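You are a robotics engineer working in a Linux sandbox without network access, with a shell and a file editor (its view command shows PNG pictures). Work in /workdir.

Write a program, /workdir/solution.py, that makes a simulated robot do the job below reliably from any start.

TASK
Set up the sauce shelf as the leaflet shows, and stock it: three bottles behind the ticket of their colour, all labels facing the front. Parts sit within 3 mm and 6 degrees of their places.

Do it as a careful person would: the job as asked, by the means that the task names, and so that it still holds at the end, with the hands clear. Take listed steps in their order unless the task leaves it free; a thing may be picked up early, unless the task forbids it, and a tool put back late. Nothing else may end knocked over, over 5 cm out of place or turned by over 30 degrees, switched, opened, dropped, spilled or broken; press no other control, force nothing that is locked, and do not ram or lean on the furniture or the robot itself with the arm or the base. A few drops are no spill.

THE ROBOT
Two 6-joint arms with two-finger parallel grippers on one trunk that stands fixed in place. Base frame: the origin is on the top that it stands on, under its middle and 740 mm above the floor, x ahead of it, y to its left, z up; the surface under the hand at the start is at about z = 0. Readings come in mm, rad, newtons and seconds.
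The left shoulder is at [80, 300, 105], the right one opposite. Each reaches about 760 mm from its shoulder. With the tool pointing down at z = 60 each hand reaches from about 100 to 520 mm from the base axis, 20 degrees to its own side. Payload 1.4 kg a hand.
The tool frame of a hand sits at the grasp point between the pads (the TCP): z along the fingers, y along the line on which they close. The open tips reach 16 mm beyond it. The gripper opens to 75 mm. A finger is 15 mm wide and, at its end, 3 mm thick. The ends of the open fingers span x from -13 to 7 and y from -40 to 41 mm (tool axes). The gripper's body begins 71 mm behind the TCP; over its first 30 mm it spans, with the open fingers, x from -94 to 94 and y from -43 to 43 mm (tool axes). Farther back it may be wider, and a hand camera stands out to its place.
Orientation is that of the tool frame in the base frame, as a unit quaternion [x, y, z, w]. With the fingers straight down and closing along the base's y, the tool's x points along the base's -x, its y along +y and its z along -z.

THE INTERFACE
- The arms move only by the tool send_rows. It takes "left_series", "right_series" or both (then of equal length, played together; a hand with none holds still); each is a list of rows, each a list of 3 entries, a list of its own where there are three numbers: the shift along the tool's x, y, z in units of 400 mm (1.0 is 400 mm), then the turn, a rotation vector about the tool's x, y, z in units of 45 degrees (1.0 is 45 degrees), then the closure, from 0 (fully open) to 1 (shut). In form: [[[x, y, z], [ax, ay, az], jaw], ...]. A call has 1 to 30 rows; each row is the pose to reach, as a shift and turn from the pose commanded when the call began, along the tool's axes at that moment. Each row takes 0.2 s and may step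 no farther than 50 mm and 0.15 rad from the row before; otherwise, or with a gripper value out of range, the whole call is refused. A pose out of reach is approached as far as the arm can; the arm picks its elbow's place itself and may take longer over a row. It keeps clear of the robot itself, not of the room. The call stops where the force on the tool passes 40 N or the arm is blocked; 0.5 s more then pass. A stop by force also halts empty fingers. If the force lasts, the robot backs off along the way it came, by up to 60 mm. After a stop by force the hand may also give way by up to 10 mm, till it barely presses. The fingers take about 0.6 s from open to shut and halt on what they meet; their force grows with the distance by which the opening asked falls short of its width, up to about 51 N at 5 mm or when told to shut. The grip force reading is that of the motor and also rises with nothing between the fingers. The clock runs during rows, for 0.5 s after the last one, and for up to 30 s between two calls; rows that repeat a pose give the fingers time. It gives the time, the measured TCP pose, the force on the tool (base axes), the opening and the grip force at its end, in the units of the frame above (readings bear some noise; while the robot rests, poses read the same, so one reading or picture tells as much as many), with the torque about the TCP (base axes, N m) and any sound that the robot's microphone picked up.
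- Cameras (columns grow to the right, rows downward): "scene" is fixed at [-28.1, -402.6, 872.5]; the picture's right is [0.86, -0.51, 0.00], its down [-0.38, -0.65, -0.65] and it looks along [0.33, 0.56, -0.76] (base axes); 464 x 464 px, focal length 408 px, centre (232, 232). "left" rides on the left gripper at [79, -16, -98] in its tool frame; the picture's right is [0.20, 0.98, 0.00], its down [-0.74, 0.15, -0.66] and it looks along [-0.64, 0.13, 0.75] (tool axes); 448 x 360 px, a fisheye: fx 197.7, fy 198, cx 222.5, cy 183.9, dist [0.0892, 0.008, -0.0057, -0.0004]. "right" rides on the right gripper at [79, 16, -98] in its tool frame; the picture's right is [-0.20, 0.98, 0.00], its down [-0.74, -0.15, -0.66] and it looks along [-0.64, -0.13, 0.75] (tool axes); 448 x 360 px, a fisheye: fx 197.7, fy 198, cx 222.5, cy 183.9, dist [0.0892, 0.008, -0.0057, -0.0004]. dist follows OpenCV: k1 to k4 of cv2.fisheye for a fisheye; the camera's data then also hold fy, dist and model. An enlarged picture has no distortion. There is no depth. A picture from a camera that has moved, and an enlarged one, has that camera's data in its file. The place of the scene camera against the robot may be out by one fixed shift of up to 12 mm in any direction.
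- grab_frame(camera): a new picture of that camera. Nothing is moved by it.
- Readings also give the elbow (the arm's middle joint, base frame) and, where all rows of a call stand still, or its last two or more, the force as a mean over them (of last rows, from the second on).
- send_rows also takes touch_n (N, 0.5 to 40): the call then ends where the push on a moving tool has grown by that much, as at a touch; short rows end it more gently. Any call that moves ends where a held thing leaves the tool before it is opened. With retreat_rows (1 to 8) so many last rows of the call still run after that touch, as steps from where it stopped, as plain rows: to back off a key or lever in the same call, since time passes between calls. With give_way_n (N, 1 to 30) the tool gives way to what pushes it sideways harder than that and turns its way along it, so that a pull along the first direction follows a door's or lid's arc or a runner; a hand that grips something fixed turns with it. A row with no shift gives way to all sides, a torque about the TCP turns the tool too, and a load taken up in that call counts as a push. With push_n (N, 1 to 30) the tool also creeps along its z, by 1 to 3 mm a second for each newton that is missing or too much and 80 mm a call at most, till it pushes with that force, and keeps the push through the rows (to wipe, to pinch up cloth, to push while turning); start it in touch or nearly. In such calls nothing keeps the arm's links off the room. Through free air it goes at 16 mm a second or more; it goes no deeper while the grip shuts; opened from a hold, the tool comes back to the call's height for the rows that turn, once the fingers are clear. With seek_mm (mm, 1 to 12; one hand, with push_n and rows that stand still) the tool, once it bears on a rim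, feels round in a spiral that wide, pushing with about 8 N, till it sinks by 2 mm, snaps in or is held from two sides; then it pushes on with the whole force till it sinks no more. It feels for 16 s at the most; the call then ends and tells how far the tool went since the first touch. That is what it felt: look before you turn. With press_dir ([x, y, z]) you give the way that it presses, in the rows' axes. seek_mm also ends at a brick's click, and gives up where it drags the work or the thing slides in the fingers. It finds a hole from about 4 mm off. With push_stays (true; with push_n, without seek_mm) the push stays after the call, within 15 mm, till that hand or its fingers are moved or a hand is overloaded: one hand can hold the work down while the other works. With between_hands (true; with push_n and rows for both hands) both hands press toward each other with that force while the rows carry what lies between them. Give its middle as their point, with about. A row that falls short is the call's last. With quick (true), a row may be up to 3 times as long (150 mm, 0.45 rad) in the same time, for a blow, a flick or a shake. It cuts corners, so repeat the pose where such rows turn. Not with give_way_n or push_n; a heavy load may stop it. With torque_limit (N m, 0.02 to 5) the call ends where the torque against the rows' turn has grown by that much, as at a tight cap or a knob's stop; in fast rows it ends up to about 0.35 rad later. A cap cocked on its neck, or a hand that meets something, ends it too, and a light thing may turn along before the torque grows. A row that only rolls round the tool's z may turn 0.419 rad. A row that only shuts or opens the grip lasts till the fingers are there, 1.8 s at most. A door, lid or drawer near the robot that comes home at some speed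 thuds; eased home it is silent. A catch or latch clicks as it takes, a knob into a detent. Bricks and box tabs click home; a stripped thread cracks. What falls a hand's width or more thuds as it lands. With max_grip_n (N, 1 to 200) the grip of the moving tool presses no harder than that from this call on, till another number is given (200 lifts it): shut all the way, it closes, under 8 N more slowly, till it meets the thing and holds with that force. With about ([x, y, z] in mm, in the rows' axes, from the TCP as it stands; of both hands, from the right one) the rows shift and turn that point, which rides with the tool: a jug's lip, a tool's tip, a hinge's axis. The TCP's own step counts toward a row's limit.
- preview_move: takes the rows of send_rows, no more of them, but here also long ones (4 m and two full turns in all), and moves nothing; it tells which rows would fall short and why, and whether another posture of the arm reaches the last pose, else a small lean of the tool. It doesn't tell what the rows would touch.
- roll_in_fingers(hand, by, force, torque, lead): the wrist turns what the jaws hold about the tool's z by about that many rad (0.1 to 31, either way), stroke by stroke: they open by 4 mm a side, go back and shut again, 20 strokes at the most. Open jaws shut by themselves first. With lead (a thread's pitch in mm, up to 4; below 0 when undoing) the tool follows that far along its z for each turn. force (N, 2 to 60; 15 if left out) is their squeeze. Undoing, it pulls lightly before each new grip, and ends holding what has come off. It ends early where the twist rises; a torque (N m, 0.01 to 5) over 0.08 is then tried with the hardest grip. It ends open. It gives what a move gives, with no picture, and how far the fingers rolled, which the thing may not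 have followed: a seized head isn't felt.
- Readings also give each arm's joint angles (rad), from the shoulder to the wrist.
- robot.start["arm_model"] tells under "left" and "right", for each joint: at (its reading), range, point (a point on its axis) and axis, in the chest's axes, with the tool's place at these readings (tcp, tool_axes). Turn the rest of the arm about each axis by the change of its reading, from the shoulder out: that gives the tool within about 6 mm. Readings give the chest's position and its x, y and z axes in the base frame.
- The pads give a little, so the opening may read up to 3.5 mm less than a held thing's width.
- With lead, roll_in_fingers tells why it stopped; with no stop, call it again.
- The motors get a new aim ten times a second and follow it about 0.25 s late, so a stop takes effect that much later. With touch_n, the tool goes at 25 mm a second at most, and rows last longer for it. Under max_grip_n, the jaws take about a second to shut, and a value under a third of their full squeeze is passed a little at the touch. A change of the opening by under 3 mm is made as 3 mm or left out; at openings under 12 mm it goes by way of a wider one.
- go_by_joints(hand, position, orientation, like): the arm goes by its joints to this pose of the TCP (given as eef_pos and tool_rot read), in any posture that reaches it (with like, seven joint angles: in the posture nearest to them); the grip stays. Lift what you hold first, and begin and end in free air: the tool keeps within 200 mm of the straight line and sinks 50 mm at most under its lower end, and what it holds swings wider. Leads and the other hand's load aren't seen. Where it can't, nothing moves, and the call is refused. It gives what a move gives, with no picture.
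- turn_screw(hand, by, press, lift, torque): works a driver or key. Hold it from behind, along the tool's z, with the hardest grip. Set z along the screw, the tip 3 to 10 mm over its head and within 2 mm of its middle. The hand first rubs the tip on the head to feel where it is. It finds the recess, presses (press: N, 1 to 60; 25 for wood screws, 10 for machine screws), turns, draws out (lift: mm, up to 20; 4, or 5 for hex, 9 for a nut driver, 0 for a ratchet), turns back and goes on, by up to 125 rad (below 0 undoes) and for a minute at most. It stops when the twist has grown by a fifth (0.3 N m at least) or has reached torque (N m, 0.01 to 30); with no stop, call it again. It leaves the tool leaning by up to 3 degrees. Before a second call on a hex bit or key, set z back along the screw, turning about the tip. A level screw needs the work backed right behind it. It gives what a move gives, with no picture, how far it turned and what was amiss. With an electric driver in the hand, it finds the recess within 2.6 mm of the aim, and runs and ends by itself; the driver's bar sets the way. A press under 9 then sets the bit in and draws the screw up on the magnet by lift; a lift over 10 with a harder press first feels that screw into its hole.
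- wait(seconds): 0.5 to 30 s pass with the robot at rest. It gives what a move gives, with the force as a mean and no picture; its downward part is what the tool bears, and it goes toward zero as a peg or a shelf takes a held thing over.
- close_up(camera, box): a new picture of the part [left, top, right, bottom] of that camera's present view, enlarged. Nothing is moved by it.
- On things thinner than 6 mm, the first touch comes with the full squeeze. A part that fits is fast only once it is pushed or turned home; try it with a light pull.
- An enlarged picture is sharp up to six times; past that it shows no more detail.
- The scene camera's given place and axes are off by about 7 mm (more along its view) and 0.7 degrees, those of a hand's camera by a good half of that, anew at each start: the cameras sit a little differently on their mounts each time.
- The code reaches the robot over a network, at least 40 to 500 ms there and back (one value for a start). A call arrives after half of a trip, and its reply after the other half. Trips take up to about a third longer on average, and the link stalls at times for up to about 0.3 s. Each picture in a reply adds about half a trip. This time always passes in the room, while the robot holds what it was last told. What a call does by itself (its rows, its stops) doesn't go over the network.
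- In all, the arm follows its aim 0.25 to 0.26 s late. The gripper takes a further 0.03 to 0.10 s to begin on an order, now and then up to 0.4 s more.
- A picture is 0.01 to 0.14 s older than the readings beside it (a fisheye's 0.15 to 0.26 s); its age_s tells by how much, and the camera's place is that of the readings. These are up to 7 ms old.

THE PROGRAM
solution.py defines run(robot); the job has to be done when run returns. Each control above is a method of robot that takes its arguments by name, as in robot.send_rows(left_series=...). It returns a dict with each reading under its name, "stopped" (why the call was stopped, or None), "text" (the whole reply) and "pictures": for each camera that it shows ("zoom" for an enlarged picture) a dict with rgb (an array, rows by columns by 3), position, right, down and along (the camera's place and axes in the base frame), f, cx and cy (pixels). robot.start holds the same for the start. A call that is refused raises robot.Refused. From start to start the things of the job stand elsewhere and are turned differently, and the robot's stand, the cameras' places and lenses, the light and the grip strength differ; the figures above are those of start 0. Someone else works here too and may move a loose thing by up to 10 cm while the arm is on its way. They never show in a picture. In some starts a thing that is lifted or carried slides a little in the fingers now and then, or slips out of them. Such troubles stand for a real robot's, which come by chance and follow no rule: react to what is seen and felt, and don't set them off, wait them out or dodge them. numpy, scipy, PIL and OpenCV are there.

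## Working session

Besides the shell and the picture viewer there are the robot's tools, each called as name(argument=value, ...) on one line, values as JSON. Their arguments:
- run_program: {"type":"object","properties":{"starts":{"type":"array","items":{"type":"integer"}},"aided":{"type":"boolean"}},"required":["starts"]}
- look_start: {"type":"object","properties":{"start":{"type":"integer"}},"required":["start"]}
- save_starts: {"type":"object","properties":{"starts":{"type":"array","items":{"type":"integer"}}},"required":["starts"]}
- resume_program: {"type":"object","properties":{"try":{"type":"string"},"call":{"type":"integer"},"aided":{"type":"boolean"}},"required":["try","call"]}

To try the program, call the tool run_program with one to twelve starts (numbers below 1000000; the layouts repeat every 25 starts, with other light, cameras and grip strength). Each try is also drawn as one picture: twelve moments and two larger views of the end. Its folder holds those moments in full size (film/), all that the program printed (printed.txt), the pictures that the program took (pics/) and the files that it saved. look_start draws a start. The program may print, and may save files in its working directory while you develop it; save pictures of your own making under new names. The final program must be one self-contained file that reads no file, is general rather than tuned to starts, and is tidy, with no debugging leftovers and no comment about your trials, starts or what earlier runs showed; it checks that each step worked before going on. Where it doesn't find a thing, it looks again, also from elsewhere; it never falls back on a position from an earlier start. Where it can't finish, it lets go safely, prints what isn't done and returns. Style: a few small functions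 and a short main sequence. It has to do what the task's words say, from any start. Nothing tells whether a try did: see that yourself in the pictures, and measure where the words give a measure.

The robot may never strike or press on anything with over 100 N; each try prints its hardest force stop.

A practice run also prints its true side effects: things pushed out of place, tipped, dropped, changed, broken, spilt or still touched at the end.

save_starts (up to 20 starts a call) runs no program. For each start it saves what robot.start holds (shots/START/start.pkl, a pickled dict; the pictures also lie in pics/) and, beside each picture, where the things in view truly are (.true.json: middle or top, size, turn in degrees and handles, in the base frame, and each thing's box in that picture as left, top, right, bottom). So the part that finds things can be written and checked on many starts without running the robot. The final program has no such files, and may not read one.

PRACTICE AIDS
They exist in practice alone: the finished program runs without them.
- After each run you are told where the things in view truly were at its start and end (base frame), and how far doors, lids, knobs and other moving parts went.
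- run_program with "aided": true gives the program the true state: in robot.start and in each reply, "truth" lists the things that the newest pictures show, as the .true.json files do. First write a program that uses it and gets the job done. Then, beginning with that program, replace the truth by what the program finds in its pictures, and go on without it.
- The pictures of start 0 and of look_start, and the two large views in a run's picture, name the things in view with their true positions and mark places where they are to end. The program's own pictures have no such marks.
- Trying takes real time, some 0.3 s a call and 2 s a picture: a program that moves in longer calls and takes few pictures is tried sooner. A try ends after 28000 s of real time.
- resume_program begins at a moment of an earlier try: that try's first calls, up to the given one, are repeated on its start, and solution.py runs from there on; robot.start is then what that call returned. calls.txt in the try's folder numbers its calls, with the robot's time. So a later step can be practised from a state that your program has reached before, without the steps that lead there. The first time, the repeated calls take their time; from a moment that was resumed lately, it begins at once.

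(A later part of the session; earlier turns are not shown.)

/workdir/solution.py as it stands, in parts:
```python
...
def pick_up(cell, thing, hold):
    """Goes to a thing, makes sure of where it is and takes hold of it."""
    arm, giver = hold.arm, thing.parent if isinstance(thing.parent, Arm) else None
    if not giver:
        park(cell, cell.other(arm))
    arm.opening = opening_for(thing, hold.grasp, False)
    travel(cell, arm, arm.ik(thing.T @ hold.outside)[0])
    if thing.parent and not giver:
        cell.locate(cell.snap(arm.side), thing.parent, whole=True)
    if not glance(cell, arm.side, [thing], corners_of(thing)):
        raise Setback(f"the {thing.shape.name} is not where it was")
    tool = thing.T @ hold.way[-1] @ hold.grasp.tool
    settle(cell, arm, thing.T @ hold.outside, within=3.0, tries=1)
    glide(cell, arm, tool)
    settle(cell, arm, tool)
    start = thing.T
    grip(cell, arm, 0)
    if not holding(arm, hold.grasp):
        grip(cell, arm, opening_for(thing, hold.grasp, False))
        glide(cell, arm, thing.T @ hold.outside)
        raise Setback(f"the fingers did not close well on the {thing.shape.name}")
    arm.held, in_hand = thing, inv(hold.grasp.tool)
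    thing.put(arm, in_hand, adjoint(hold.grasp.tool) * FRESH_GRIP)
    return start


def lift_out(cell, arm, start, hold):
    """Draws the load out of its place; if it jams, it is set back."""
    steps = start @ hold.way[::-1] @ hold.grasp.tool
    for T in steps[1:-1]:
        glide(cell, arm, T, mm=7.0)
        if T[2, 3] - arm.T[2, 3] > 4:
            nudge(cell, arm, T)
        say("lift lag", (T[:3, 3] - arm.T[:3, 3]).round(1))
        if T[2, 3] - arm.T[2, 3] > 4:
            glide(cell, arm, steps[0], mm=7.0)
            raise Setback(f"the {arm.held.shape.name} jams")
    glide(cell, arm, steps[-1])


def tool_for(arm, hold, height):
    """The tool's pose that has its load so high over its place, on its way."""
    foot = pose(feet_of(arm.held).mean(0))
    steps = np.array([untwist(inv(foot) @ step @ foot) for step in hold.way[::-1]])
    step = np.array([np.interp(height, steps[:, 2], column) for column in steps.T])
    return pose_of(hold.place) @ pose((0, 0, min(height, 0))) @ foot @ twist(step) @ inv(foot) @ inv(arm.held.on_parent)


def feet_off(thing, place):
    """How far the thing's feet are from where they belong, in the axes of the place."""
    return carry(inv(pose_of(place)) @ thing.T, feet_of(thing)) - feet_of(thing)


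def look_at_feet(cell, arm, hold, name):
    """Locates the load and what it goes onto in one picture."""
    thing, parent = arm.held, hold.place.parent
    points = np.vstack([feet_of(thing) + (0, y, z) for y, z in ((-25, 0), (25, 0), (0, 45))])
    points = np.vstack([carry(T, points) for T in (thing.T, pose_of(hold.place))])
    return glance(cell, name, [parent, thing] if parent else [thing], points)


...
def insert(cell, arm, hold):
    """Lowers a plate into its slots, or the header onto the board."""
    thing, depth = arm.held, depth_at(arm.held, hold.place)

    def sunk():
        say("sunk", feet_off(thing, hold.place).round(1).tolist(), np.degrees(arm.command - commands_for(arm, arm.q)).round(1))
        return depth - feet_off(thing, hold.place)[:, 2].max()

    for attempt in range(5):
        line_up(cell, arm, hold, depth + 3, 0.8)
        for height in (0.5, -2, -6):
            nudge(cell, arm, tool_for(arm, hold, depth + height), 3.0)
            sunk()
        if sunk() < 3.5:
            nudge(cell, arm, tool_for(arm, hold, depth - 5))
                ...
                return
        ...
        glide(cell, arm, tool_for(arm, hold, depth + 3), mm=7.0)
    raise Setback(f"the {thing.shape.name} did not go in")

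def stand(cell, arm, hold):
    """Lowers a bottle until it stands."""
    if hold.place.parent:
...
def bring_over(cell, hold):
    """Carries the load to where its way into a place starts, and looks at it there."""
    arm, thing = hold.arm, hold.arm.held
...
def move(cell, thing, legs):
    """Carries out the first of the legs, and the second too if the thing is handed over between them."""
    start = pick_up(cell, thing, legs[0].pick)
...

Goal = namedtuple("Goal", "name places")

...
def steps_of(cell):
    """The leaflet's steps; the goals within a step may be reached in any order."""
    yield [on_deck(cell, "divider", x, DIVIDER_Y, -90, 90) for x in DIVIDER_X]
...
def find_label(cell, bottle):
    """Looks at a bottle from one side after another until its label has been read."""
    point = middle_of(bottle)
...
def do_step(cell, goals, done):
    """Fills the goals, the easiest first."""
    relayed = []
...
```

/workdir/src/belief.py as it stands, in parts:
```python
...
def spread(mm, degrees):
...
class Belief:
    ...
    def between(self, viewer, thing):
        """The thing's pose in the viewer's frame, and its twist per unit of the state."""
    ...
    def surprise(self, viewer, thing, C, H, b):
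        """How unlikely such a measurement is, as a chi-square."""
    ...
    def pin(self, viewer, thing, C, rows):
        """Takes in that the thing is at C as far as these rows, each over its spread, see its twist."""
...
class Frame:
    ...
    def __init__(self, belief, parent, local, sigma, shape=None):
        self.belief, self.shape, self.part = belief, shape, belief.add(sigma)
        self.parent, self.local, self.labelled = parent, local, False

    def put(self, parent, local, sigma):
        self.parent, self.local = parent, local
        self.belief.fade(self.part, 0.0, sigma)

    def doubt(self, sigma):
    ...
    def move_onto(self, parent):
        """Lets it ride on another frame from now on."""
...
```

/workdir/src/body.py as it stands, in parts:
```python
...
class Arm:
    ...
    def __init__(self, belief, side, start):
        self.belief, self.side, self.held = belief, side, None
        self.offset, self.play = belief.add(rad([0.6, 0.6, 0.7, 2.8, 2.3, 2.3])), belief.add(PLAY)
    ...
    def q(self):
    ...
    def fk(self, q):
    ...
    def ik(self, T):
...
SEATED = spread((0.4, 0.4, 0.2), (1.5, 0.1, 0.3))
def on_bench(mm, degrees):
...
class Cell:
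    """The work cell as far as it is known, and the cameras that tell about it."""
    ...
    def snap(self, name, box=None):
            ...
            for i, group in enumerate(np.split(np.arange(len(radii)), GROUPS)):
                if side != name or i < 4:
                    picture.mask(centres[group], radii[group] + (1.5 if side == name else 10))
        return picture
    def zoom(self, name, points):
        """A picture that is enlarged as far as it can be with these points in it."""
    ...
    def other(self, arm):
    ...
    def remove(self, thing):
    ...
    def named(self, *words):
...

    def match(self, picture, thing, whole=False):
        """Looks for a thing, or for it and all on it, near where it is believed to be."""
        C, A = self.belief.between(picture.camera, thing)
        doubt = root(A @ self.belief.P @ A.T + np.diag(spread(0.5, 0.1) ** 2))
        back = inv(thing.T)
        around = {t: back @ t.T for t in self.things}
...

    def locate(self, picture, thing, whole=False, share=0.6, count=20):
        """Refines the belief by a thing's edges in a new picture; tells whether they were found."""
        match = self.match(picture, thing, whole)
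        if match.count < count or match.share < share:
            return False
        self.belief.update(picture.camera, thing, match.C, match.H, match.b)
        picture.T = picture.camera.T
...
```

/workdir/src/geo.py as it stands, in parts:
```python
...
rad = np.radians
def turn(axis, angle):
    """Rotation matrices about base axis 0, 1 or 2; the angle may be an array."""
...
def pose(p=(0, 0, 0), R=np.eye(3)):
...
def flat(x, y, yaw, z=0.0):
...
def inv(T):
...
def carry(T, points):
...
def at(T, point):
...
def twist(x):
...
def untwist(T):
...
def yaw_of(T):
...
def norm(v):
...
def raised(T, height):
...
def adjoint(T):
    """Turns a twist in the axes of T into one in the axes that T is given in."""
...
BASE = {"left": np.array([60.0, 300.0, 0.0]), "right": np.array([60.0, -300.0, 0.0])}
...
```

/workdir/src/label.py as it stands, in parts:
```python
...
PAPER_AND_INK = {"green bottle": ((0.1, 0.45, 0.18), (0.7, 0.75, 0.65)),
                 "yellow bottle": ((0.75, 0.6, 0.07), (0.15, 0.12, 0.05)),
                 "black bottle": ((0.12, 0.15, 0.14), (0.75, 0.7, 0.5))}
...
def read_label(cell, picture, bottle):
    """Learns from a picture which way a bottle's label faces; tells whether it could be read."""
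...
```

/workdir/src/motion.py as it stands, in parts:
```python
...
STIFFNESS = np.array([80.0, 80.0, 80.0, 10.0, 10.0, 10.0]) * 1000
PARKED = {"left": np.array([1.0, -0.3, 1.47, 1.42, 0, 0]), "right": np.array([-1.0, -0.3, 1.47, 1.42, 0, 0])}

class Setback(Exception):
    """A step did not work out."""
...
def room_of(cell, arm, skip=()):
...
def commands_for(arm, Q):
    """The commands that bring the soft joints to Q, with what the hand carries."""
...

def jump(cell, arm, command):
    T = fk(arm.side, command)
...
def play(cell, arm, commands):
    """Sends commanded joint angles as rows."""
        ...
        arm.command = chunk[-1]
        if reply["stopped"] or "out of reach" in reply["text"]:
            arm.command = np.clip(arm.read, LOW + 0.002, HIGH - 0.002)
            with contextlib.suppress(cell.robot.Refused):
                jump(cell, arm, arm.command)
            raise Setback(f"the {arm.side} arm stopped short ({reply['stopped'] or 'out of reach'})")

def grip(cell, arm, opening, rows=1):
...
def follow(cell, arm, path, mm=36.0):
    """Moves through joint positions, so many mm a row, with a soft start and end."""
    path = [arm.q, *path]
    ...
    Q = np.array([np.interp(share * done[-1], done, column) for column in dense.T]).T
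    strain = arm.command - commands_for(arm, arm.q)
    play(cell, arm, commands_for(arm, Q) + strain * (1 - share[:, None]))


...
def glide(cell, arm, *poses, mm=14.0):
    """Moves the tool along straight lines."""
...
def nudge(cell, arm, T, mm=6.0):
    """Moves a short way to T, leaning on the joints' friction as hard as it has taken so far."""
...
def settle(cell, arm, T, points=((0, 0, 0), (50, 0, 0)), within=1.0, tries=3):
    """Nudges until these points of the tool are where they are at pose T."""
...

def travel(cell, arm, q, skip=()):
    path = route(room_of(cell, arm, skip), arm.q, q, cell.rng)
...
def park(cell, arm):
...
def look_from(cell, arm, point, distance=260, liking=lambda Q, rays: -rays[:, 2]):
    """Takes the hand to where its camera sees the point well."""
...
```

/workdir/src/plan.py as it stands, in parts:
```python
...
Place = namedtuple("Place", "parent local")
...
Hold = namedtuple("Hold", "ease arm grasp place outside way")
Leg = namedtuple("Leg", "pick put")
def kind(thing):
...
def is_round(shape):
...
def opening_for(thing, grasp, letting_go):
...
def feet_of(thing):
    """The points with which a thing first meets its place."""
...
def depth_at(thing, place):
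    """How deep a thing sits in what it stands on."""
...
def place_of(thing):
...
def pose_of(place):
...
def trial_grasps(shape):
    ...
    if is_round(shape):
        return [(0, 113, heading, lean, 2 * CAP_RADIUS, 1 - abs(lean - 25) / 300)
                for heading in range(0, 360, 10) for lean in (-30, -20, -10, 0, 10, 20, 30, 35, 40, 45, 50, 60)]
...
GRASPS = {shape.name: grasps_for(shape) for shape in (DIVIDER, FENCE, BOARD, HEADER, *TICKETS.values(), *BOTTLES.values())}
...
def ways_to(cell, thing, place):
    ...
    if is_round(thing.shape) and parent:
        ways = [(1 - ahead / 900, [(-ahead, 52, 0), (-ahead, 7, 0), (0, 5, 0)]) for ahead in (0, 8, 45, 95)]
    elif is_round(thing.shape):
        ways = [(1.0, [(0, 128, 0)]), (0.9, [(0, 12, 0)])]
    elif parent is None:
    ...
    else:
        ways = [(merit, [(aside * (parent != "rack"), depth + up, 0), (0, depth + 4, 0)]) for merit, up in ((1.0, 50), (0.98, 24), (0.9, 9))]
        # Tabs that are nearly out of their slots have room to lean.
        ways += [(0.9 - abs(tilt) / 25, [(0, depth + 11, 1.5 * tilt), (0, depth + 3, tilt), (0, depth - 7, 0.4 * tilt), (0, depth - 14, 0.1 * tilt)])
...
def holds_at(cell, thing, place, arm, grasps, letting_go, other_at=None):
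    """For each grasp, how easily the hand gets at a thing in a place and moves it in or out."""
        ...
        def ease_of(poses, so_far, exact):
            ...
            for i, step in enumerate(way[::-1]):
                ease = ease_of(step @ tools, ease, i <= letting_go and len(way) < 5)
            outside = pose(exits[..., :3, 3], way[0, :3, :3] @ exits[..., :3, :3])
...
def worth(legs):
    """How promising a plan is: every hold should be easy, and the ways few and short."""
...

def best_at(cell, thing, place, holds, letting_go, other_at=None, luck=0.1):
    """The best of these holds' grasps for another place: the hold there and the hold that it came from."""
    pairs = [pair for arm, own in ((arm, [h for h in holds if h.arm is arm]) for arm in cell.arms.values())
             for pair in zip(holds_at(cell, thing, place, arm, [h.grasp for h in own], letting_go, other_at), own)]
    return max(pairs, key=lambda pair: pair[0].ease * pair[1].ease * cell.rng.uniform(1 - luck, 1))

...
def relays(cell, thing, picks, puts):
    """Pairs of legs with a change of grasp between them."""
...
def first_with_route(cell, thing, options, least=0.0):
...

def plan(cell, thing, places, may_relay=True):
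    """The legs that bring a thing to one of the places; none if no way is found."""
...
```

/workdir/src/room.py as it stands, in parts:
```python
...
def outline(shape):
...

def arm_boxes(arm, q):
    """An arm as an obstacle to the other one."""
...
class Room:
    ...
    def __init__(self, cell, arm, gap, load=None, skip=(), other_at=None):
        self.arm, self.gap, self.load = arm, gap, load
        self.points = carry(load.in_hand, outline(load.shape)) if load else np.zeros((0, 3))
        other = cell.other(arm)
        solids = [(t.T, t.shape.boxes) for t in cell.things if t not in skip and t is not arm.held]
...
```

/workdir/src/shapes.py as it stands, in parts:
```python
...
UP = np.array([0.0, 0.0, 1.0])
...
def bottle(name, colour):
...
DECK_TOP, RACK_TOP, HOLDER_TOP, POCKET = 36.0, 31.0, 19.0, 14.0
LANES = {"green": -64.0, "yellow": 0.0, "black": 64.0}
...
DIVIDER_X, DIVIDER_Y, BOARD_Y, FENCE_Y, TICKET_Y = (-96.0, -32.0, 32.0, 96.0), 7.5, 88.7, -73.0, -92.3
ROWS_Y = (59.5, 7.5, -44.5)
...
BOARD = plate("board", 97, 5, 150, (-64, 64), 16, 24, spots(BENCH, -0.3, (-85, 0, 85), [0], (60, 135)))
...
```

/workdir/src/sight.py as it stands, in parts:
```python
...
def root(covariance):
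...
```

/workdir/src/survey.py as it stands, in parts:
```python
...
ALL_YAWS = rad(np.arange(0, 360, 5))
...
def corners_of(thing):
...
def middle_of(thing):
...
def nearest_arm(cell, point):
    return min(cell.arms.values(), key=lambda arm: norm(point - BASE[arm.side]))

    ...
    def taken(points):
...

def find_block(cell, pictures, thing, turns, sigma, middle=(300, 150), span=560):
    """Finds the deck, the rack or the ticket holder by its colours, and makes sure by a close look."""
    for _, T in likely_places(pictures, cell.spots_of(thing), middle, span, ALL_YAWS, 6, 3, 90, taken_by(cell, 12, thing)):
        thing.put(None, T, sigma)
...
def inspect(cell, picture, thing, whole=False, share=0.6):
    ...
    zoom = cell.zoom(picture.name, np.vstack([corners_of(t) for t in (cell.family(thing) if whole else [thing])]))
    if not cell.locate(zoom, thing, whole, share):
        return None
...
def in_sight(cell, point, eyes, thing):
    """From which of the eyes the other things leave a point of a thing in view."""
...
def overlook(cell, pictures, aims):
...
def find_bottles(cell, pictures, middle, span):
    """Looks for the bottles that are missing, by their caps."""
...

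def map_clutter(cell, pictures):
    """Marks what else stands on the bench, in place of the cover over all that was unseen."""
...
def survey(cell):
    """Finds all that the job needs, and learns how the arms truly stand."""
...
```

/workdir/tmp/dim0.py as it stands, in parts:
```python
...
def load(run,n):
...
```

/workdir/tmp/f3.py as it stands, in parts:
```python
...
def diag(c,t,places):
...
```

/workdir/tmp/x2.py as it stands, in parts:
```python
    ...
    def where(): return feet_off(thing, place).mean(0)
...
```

```bash
cd /workdir && python - <<'EOF'
def edit(p, *pairs):
    s=open(p).read()
    for a,b in pairs:
        assert s.count(a)==1,(p,a,s.count(a))
        s=s.replace(a,b)
    open(p,'w').write(s)

edit('src/body.py',
('''                if side != name or i < 4:
''','''                if i < 4 if side == name else not arm.held:
'''),
('''    def match(self, picture, thing, whole=False):
        """Looks for a thing, or for it and all on it, near where it is believed to be."""
        C, A = self.belief.between(picture.camera, thing)
        doubt = root(A @ self.belief.P @ A.T + np.diag(spread(0.5, 0.1) ** 2))
''','''    def match(self, picture, thing, whole=False, slack=np.zeros((6, 6))):
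        """Looks for a thing, or for it and all on it, near where it is believed to be."""
        C, A = self.belief.between(picture.camera, thing)
        doubt = root(A @ self.belief.P @ A.T + np.diag(spread(0.5, 0.1) ** 2) + slack @ slack.T)
'''),
('''    def locate(self, picture, thing, whole=False, share=0.6, count=20):
        """Refines the belief by a thing's edges in a new picture; tells whether they were found."""
        match = self.match(picture, thing, whole)
        if match.count < count or match.share < share:
            return False
''','''    def locate(self, picture, thing, whole=False, slack=None, share=0.6, count=20):
        """Refines the belief by a thing's edges in a new picture; tells whether they were found.

        With slack, a root of a covariance, the thing may have shifted since it was last seen."""
        match = self.match(picture, thing, whole)
        if slack is not None:
            shifted = self.match(picture, thing, whole, slack)
            match = shifted if shifted.share > match.share + 0.03 and shifted.count >= count else match
        if match.count < count or match.share < share:
            return False
        if slack is not None:
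            thing.doubt(slack * (1.0 if self.belief.surprise(picture.camera, thing, *match[:3]) > 10 else 0.1))
'''),
("self.belief, self.side, self.held = belief, side, None","self.belief, self.side, self.held, self.grasp = belief, side, None, None"),
)

edit('src/room.py',
('''        self.points = carry(load.in_hand, outline(load.shape)) if load else np.zeros((0, 3))
''','''        self.points = carry(load.in_hand, with_slide(outline(load.shape))) if load else np.zeros((0, 3))
'''),
('''def arm_boxes(arm, q):''','''def with_slide(points):
    """The points of a load, and its lowest ones once more, as if it had slid down in the fingers."""
    return np.vstack([points, points[points[:, 2] < points[:, 2].min() + 14] - 10 * UP])


def arm_boxes(arm, q):'''),
)

edit('src/motion.py',
('''PARKED = {''','''DRAG = np.array([4.0, 10.0, 10.0, 10.0, 9.0, 7.0]) / 1000
PARKED = {'''),
('''def jump(cell, arm, command):''','''def strain(arm):
    """How far each joint trails its command."""
    return arm.command - commands_for(arm, arm.q)


def jump(cell, arm, command):'''),
('''        if reply["stopped"] or "out of reach" in reply["text"]:
''','''        lag = norm(fk(arm.side, arm.command)[:3, 3] - fk(arm.side, arm.read)[:3, 3])
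        trouble = reply["stopped"] or "out of reach" * ("out of reach" in reply["text"]) or "held back" * int(lag > 36)
        if trouble:
'''),
('''({reply['stopped'] or 'out of reach'})")''','''({trouble})")'''),
('''    strain = arm.command - commands_for(arm, arm.q)
    play(cell, arm, commands_for(arm, Q) + strain * (1 - share[:, None]))
''','''    turns = np.clip(4 * np.diff(Q, axis=0, prepend=[arm.q]), -0.008, 0.008)
    leads = itertools.accumulate(turns, lambda lead, more: np.clip(lead + more, -DRAG, DRAG), initial=strain(arm))
    play(cell, arm, commands_for(arm, Q) + list(leads)[1:])
'''),
('''"""Moves through joint positions, so many mm a row, with a soft start and end."""''','''"""Moves through joint positions, so many mm a row, with a soft start and end and a lead for friction."""'''),
('''def travel(cell, arm, q, skip=()):''','''def swoop(cell, arm, start, goal, trim):
    """Backs off to start and goes on to goal. Every joint takes a run-up, so that it drags alike each time.

    The trim is added to the commands; the one that would have been right is returned."""
    a, b = arm.ik(np.array([start, goal]))[0]
    side = np.where(a - b > -0.004, 1, -1)
    a, top, b = commands_for(arm, np.array([a, b + side * np.maximum(abs(a - b), 2 * DRAG + 0.004), b]))
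    end = b - side * DRAG + trim
    play(cell, arm, [(arm.command + a) / 2, a, top, *np.linspace(top, end, 6), end])
    return np.clip(strain(arm) + side * DRAG, -0.02, 0.02)


def travel(cell, arm, q, skip=()):'''),
)

edit('src/survey.py',
('''    return min(cell.arms.values(), key=lambda arm: norm(point - BASE[arm.side]))''',
 '''    """The nearest arm whose hand is empty."""
    return min(cell.arms.values(), key=lambda arm: (arm.held is not None, norm(point - BASE[arm.side])))'''),
('''def find_block(cell, pictures, thing, turns, sigma, middle=(300, 150), span=560):''','''def find_block(cell, pictures, thing, turns, sigma, middle=(300, 150), span=560, yaws=ALL_YAWS):'''),
('''middle, span, ALL_YAWS, 6, 3, 90,''','''middle, span, yaws, 6, 3, 90,'''),
('''cell.locate(zoom, thing, whole, share)''','''cell.locate(zoom, thing, whole, share=share)'''),
('''def map_clutter(cell, pictures):''','''def find_again(cell, thing):
    """Looks round where a thing stood on the bench and is no more."""
    was, pictures = thing.T, []
    overlook(cell, pictures, was[:2, 3] + [(0, 0), (40, 70), (40, -70)])
    if thing.shape.name in PAPER_AND_INK:
        cell.remove(thing)
        return find_bottles(cell, pictures, was[:2, 3], 180)
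    try:
        find_block(cell, pictures, thing, [0.0], on_bench(8, 3), was[:2, 3], 160, yaw_of(was) + rad(np.arange(-45, 46, 3)))
    except Setback:
        thing.put(None, was, on_bench(4, 2))
        raise


def map_clutter(cell, pictures):'''),
)

edit('src/plan.py',
("return [(0, 113, heading,","return [(0, 114, heading,"),
('''        ways = [(1 - ahead / 900, [(-ahead, 52, 0), (-ahead, 7, 0), (0, 5, 0)]) for ahead in (0, 8, 45, 95)]
''','''        ways = [(merit, [(-ahead - 15, 64, 0), (-ahead, 54, 0), (-ahead, 8, 0), (0, 6, 0)])
                for merit, ahead in ((1.0, 24), (0.93, 48), (0.85, 95), (0.8, 10), (0.6, 0))]
'''),
("ways = [(1.0, [(0, 128, 0)]), (0.9, [(0, 12, 0)])]","ways = [(1.0, [(0, 140, 0), (0, 14, 0)]), (0.9, [(0, 24, 0), (0, 14, 0)])]"),
('''        ways = [(merit, [(aside * (parent != "rack"), depth + up, 0), (0, depth + 4, 0)]) for merit, up in ((1.0, 50), (0.98, 24), (0.9, 9))]
''','''        ways = [(merit, [(aside * (parent != "rack"), depth + up, 0), (0, depth + min(up - 1, 14), 0)])
                for merit, up in ((1.0, 50), (0.96, 24), (0.88, 9))]
'''),
("ease = ease_of(step @ tools, ease, i <= letting_go and len(way) < 5)","ease = ease_of(step @ tools, ease, i == 0 and way[0, 2, 2] > 0.9999)"),
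('''def best_at(cell, thing, place, holds, letting_go, other_at=None, luck=0.1):
    """The best of these holds' grasps for another place: the hold there and the hold that it came from."""
    pairs = [pair for arm, own in ((arm, [h for h in holds if h.arm is arm]) for arm in cell.arms.values())
             for pair in zip(holds_at(cell, thing, place, arm, [h.grasp for h in own], letting_go, other_at), own)]
''','''def also_at(cell, thing, place, holds, letting_go, other_at=None):
    """The grasps of these holds at another place: pairs of the hold there and the hold that it came from."""
    return [pair for arm, own in ((arm, [h for h in holds if h.arm is arm]) for arm in cell.arms.values()) if own
            for pair in zip(holds_at(cell, thing, place, arm, [h.grasp for h in own], letting_go, other_at), own)]


def best_at(cell, thing, place, holds, letting_go, other_at=None, luck=0.1):
    pairs = also_at(cell, thing, place, holds, letting_go, other_at)
'''),
)
s=open('src/plan.py').read()
s=s[:s.index('def plan(cell')]+'''def present_hold(arm):
    """The hold that an arm has on its load, which may have slid since it was taken."""
    tool, grasp = inv(arm.held.on_parent), arm.grasp
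    grasp = grasp._replace(tool=tool, exits=tool @ inv(grasp.tool) @ grasp.exits)
    return Hold(1.0, arm, grasp, Place(None, arm.held.T), None, np.array([np.eye(4)] * 2))


def plan(cell, thing, places, may_relay=True, luck=0.0):
    """The legs that bring a thing to one of the places; none if no way is found. Luck varies the choice."""
    grasps = [g._replace(merit=g.merit * cell.rng.uniform(1 - luck, 1)) for g in GRASPS[thing.shape.name]]

    def holds(place, letting_go):
        return [h for arm in cell.arms.values() for h in holds_at(cell, thing, place, arm, grasps, letting_go) if h.ease]

    picks = [present_hold(thing.parent)] if isinstance(thing.parent, Arm) else holds(place_of(thing), False)
    legs = first_with_route(cell, thing, [[Leg(pick, put)] for place in places for put, pick in also_at(cell, thing, place, picks, True)])
    if not may_relay or (legs and worth(legs) > 0.5):
        return legs
    sides = [(picks, [hold for place in places for hold in holds(place, True)])]
    if kind(thing) not in ("bottle", "ticket"):
        sides = [([h for h in picks if h.arm is arm], [h for h in sides[0][1] if h.arm is not arm]) for arm in cell.arms.values()]
    for these, those in sides:
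        least = worth(legs) if legs else 0.0
        if these and those and 0.55 * max(hold.ease for hold in these) * max(hold.ease for hold in those) > least:
            legs = first_with_route(cell, thing, relays(cell, thing, these, those), least) or legs
    return legs
'''
open('src/plan.py','w').write(s)
EOF
cat > src/handle.py <<'EOF'
from plan import *

CLOSING = spread((0.5, 2.0, 0.5), (2.0, 0.5, 2.0))
SLIDE = spread((5.0, 0.2, 5.0), (0.3, 4.0, 0.3))
SHOVED = np.diag(spread((6, 6, 0), (0, 0, 2.5)))
UNSEATED = np.diag(spread((0.5, 0.5, 5.0), (1.0, 3.0, 0.2)))
BESIDE = sorted(itertools.product((0, 2.5, -2.5, 5, -5), (0, 0.8, -0.8, 1.6, -1.6)), key=lambda p: np.hypot(p[0], 3.3 * p[1]))


class Missing(Setback):
    """A thing, or the block that it sits on, is not seen where it was."""

    def __init__(self, thing):
        while isinstance(thing.parent, Frame):
            thing = thing.parent
        super().__init__(f"the {thing.shape.name} is not where it was")
        self.thing = thing


def in_tool_axes(thing, sigma):
    """A doubt about a held thing that is given in the axes of the tool."""
    return adjoint(inv(thing.on_parent)) * sigma


def slack_of(thing):
    """How a thing may have shifted unseen."""
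    if isinstance(thing.parent, Arm):
        return in_tool_axes(thing, SLIDE)
    return SHOVED if is_round(thing.shape) or not thing.parent else UNSEATED


def glance(cell, arm, thing, picture=None):
    """Locates a thing in an enlarged picture; tells whether it was found."""
    picture = picture or cell.zoom(arm.side, corners_of(thing))
    found = cell.locate(picture, thing, slack=slack_of(thing), count=14)
    if found and is_round(thing.shape):
        read_label(cell, picture, thing)
    return found


def view_block(cell, arm, block):
    """Locates a thing with all that sits on it in a whole picture."""
    return cell.locate(cell.snap(arm.side), block, whole=True, slack=None if block.parent else SHOVED)


def moved(before, now, mm, degrees):
    off = untwist(inv(before) @ now)
    return norm(off[:3]) > mm or norm(off[3:]) > rad(degrees)


def holding(arm):
    """Whether the fingers stand as far apart as the grasp asks; on a cap they may rest on the shoulder at first."""
    width = arm.grasp.width
    return max(width - 4.5, 1.2) < arm.gap < width + (6.0 if width > 30 else 2.5)


def approach(cell, thing, hold):
    """Goes to a thing, makes sure of where it is and puts the open fingers round it."""
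    arm, planned = hold.arm, thing.T
    arm.opening = opening_for(thing, hold.grasp, False)
    travel(cell, arm, arm.ik(planned @ hold.outside)[0])
    seen = isinstance(thing.parent, Frame) and view_block(cell, arm, thing.parent)
    if not glance(cell, arm, thing) and not seen:
        raise Missing(thing)
    if moved(planned, thing.T, 14, 12):
        raise Setback(f"the {thing.shape.name} has moved")
    tool = thing.T @ hold.way[-1] @ hold.grasp.tool
    glide(cell, arm, thing.T @ hold.outside, tool, mm=10.0)
    settle(cell, arm, tool, within=2.0, tries=2)


def pick_up(cell, thing, hold):
    """Takes hold of a thing; returns where it was."""
    arm = hold.arm
    approach(cell, thing, hold)
    start, arm.grasp = thing.T, hold.grasp
    grip(cell, arm, 0)
    if not holding(arm):
        grip(cell, arm, opening_for(thing, hold.grasp, False))
        glide(cell, arm, start @ hold.outside)
        raise Setback(f"the fingers did not close well on the {thing.shape.name}")
    if not isinstance(thing.parent, Arm):
        thing.home = place_of(thing)
    arm.held = thing
    thing.move_onto(arm)
    # The pads centre the thing between them and lay it flat.
    thing.doubt(in_tool_axes(thing, CLOSING))
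    centred = twist(untwist(thing.local @ hold.grasp.tool) * [1, 0, 1, 0, 1, 0]) @ inv(hold.grasp.tool)
    cell.belief.pin(arm, thing, centred, (adjoint(centred) / spread(0.4, 0.5)[:, None])[1::2])
    return start


def lift_out(cell, arm, start, hold):
    """Draws the load out of its place; if it jams, it is set back."""
    thing = arm.held
    steps = start @ hold.way[::-1] @ inv(thing.on_parent)
    for T in steps[1:-1] if depth_at(thing, hold.place) > 0 else []:
        glide(cell, arm, T, mm=7.0)
        if T[2, 3] - arm.T[2, 3] > 5:
            nudge(cell, arm, T)
        if T[2, 3] - arm.T[2, 3] > 5:
            glide(cell, arm, steps[0], mm=7.0)
            let_go(cell, hold)
            raise Setback(f"the {thing.shape.name} jams")
    glide(cell, arm, *steps[-1 if depth_at(thing, hold.place) > 0 else 1:], mm=12.0)


def tool_for(arm, hold, height, beside=(0, 0)):
    """The tool's pose that has its load so high over its place, on its way."""
    foot = pose(feet_of(arm.held).mean(0))
    steps = np.array([untwist(inv(foot) @ step @ foot) for step in hold.way[:0:-1]])
    step = np.array([np.interp(height, steps[:, 2], column) for column in steps.T])
    shift = pose((*beside, height - step[2]))
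    return pose_of(hold.place) @ shift @ foot @ twist(step) @ inv(foot) @ inv(arm.held.on_parent)


def feet_off(thing, place):
    """How far the thing's feet are from where they belong, in the axes of the place."""
    return carry(inv(pose_of(place)) @ thing.T, feet_of(thing)) - feet_of(thing)


def look_at_feet(cell, arm, hold):
    """Locates the load and what it goes onto in one picture."""
    thing, parent, feet = arm.held, hold.place.parent, feet_of(arm.held)
    around = feet.mean(0) + [(x, y, 0) for x in (-55, 55) for y in (-35, 35)]
    points = np.vstack([feet, feet + (0, 0, 45), around])
    picture = cell.zoom(arm.side, np.vstack([carry(T, points) for T in (thing.T, pose_of(hold.place))]))
    cell.locate(picture, parent, whole=True)
    glance(cell, arm, thing, picture)


def lower(cell, arm, hold, start, end):
    """Shifts the command down the load's way; the soft joints turn what is left of it into a light push."""
    Q = arm.ik(np.array([tool_for(arm, hold, height) for height in np.linspace(start, end, 3 + int(abs(start - end) / 3))]))[0]
    play(cell, arm, arm.command + Q[1:] - Q[0])


def insert(cell, arm, hold):
    """Lowers a plate into its slots, or the header onto the board; if it bears on the rim, it is tried again."""
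    thing, depth, trim = arm.held, depth_at(arm.held, hold.place), 0.0
    hover, top = depth + 2.5, depth + min(14, hold.way[0, 2, 3] - depth + 2)
    for attempt, beside in enumerate(BESIDE[:1] * 2 + BESIDE):
        for again in range(3):
            trim = swoop(cell, arm, tool_for(arm, hold, top, beside), tool_for(arm, hold, hover, beside), trim)
            if not again and (attempt < 3 or attempt % 4 == 0):
                look_at_feet(cell, arm, hold)
            if (abs(feet_off(thing, hold.place)[:, :2] - beside) < (1.2, 0.6)).all():
                break
        lower(cell, arm, hold, hover, depth - 9)
        if feet_off(thing, hold.place)[:, 2].max() < depth - 4.5:
            lower(cell, arm, hold, depth - 9, -2.0)
            look_at_feet(cell, arm, hold)
            if (abs(feet_off(thing, hold.place)) < (4, 3, 0.45 * depth)).all():
                return
            glide(cell, arm, *(tool_for(arm, hold, height) for height in (depth - 7, hover + 4)), mm=7.0)
    raise Setback(f"the {thing.shape.name} did not go in")


def stand(cell, arm, hold):
    """Lowers a bottle until it stands."""
    thing = arm.held
    for _ in range(3 if hold.place.parent else 0):
        look_at_feet(cell, arm, hold)
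        if abs(feet_off(thing, hold.place)[:, :2]).max() < 1.2:
            break
        settle(cell, arm, tool_for(arm, hold, 5.0), carry(thing.on_parent, feet_of(thing)), 1.0, 3)
    glide(cell, arm, tool_for(arm, hold, -4.0), mm=3.0)


def bring_over(cell, hold):
    """Carries the load to where its way into a place starts, and looks at it there."""
    arm, thing, parent = hold.arm, hold.arm.held, hold.place.parent
    planned, before = pose_of(hold.place), thing.on_parent
    travel(cell, arm, arm.ik(planned @ hold.way[0] @ inv(before))[0])
    if parent and not view_block(cell, arm, parent):
        raise Missing(parent)
    glance(cell, arm, thing)
    if not holding(arm) or moved(before, thing.on_parent, 14, 10) or moved(planned, pose_of(hold.place), 14, 6):
        raise Setback(f"the {thing.shape.name} or its place has shifted")


def open_and_leave(cell, thing, hold):
    arm = hold.arm
    outside = arm.T @ inv(hold.way[-1] @ hold.grasp.tool) @ hold.outside
    arm.held = None
    play(cell, arm, [arm.read])
    grip(cell, arm, opening_for(thing, hold.grasp, True))
    glide(cell, arm, outside, mm=10.0)


def let_go(cell, hold):
    """Leaves the load in its place and looks at how it sits."""
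    arm, thing, place = hold.arm, hold.arm.held, hold.place
    if is_round(thing.shape):
        local = inv(place.parent.T) @ thing.T if place.parent else thing.T
        thing.put(place.parent, flat(*local[:2, 3], yaw_of(local), place.local[2, 3]), spread((1.5, 1.5, 0.5), (0.1, 0.1, 1.5)))
    else:
        thing.put(*place, spread((0.5, 0.5, 0.3), (2.0, 0.2, 0.3)))
    open_and_leave(cell, thing, hold)
    if place.parent:
        cell.locate(cell.snap(arm.side), place.parent)
    glance(cell, arm, thing)


def put_down(cell, hold):
    """Sets the load in its place."""
    arm, thing, place = hold.arm, hold.arm.held, hold.place
    bring_over(cell, hold)
    clear = [step for step in hold.way if at(step, feet_of(thing).mean(0))[2] > feet_of(thing)[0, 2] + depth_at(thing, place)]
    glide(cell, arm, *pose_of(place) @ np.array(clear) @ inv(thing.on_parent), mm=10.0)
    (stand if is_round(thing.shape) else insert)(cell, arm, hold)
    let_go(cell, hold)


def move(cell, thing, legs):
    """Carries out the first of the legs, and the second too if the thing is handed over between them."""
    pick, put = legs[0]
    park(cell, cell.other(pick.arm))
    if not pick.arm.held:
        lift_out(cell, pick.arm, pick_up(cell, thing, pick), pick)
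    if len(legs) > 1 and kind(thing) not in ("bottle", "ticket"):
        bring_over(cell, put)
        pick_up(cell, thing, legs[1].pick)
        open_and_leave(cell, thing, put)
        park(cell, put.arm)
        put = legs[1].put
    put_down(cell, put)
EOF
cat > src/job.py <<'EOF'
from handle import *

Goal = namedtuple("Goal", "name places")


def on_deck(cell, name, x, y, *yaws):
    return Goal(name, [Place(cell.deck, flat(x, y, rad(yaw), DECK_TOP)) for yaw in yaws])


def steps_of(cell):
    """The leaflet's steps; the goals within a step may be reached in any order."""
    yield [on_deck(cell, "divider", x, DIVIDER_Y, -90, 90) for x in DIVIDER_X]
    yield [on_deck(cell, "board", 0, BOARD_Y, 0, 180)]
    yield [Goal("header", [Place(board, flat(0, 0, np.pi * (board.local[0, 0] < 0), 2 * BOARD.boxes[0, 5] - POCKET))
                           for board in cell.named("board")])]
    yield [on_deck(cell, "fence", 0, FENCE_Y, 0, 180)]
    yield [on_deck(cell, colour + " ticket", x, TICKET_Y, 0) for colour, x in LANES.items()]
    for y in ROWS_Y:
        yield [on_deck(cell, colour + " bottle", x, y, 0) for colour, x in LANES.items()]


def fills(thing, goal, mm=2.8, degrees=5.0):
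    return thing.shape.name == goal.name and any(
        thing.parent is place.parent and not moved(place.local, thing.on_parent, mm, degrees) for place in goal.places)


def unfilled(cell, goals):
    """The goals that are still open; a thing that has been set there again and again may sit less exactly."""
    return [goal for goal in goals
            if not any(fills(t, goal, *np.array([2.8, 5.0]) * max(1, t.placings)) for t in cell.things)]


def candidates(cell, goal):
    """The things that could fill a goal: one in a hand, else one nearly there, else one that is on its way."""
    things, loads = cell.named(goal.name), [arm.held for arm in cell.arms.values() if arm.held]
    if loads:
        return [t for t in things if t in loads]
    spare = [t for t in things if t.parent is not cell.deck or kind(t) == "ticket"]
    return [t for t in things if fills(t, goal, 20, 180)] or [t for t in spare if t.relays] or spare


def find_label(cell, bottle):
    """Looks at a bottle from one side after another until its label has been read."""
    point = middle_of(bottle)
    for angle in rad([0, 70, -70, 130, -130, 180]):
        arm, side = nearest_arm(cell, point - [0, 80, 0]), turn(2, angle)[:, 0]

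        def liking(Q, rays):
            return rays @ side - 3 * abs(rays[:, 2] + 0.6) + 2 * in_sight(cell, point, point - 200 * rays, bottle)

        if not bottle.labelled and look_from(cell, arm, point, 200, liking):
            glance(cell, arm, bottle)


def choose(cell, goals, luck):
    """The thing to move next and its legs. A load that can't go on goes back."""
    options = []
    for goal in goals:
        for thing in candidates(cell, goal):
            if is_round(thing.shape) and not isinstance(thing.parent, Arm):
                find_label(cell, thing)
            options.append((thing, plan(cell, thing, goal.places, thing.relays < 3, luck)))
    if not any(legs for _, legs in options):
        options = [(arm.held, plan(cell, arm.held, [arm.held.home], False)) for arm in cell.arms.values() if arm.held]
    options = [(thing, legs) for thing, legs in options if legs]
    if not options:
        raise Setback(f"no way was found to bring the {goals[0].name} to its place")
    return max(options, key=lambda option: worth(option[1]) + option[0].relays)


def find_dropped(cell, arm):
    """Looks for a load that has left the fingers."""
    thing, arm.held = arm.held, None
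    if is_round(thing.shape):
        thing.put(None, flat(*thing.T[:2, 3], 0), on_bench(20, 1))
        return find_again(cell, thing)
    thing.put(*thing.home, SEATED)
    if not (look_from(cell, arm, middle_of(thing)) and view_block(cell, arm, thing.parent) and glance(cell, arm, thing)):
        cell.remove(thing)


def back_off(cell, arm):
    """Takes a hand up and out of whatever it has met."""
    if not arm.held:
        grip(cell, arm, np.clip(arm.gap + 12, arm.opening, 75))
    if room_of(cell, arm)(arm.q[None])[0] < 6:
        heights = [h for h in (45, 30, 15) if arm.ik(raised(arm.T, h))[1] > 0]
        glide(cell, arm, raised(arm.T, max(heights, default=5)), mm=8.0)


def recover(cell, trouble):
    """Gets the arms clear after a setback, and finds out where things are now."""
    print("Setback:", trouble)
    for arm in sorted(cell.arms.values(), key=lambda arm: arm.held is not None):
        with contextlib.suppress(Setback):
            back_off(cell, arm)
            if arm.held and not holding(arm):
                find_dropped(cell, arm)
            if not arm.held:
                park(cell, arm)
    if isinstance(trouble, Missing):
        with contextlib.suppress(Setback):
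            find_again(cell, trouble.thing)


def do_step(cell, goals):
    """Fills the goals, the easiest first."""
    setbacks = 0
    while unfilled(cell, goals):
        try:
            thing, legs = choose(cell, unfilled(cell, goals), min(0.2 * setbacks, 0.6))
            move(cell, thing, legs)
            thing.relays += len(legs) > 1 or legs[0].put.place is thing.home
            thing.placings += any(fills(thing, goal, 20, 180) for goal in goals)
        except Setback as trouble:
            setbacks += 1
            if setbacks > 4 + len(goals):
                raise
            recover(cell, trouble)


def set_up(cell):
    for goals in steps_of(cell):
        do_step(cell, goals)
    for arm in cell.arms.values():
        park(cell, arm)


def run(robot):
    cell = Cell(robot)
    survey(cell)
    set_up(cell)
EOF
python - <<'EOF'
p='/workdir/src/belief.py'; s=open(p).read()
s=s.replace('''        self.parent, self.local, self.labelled = parent, local, False
''','''        self.parent, self.local = parent, local
        self.labelled, self.home, self.relays, self.placings = False, None, 0, 0
''')
open(p,'w').write(s)
EOF
```

```text
(no output)
```

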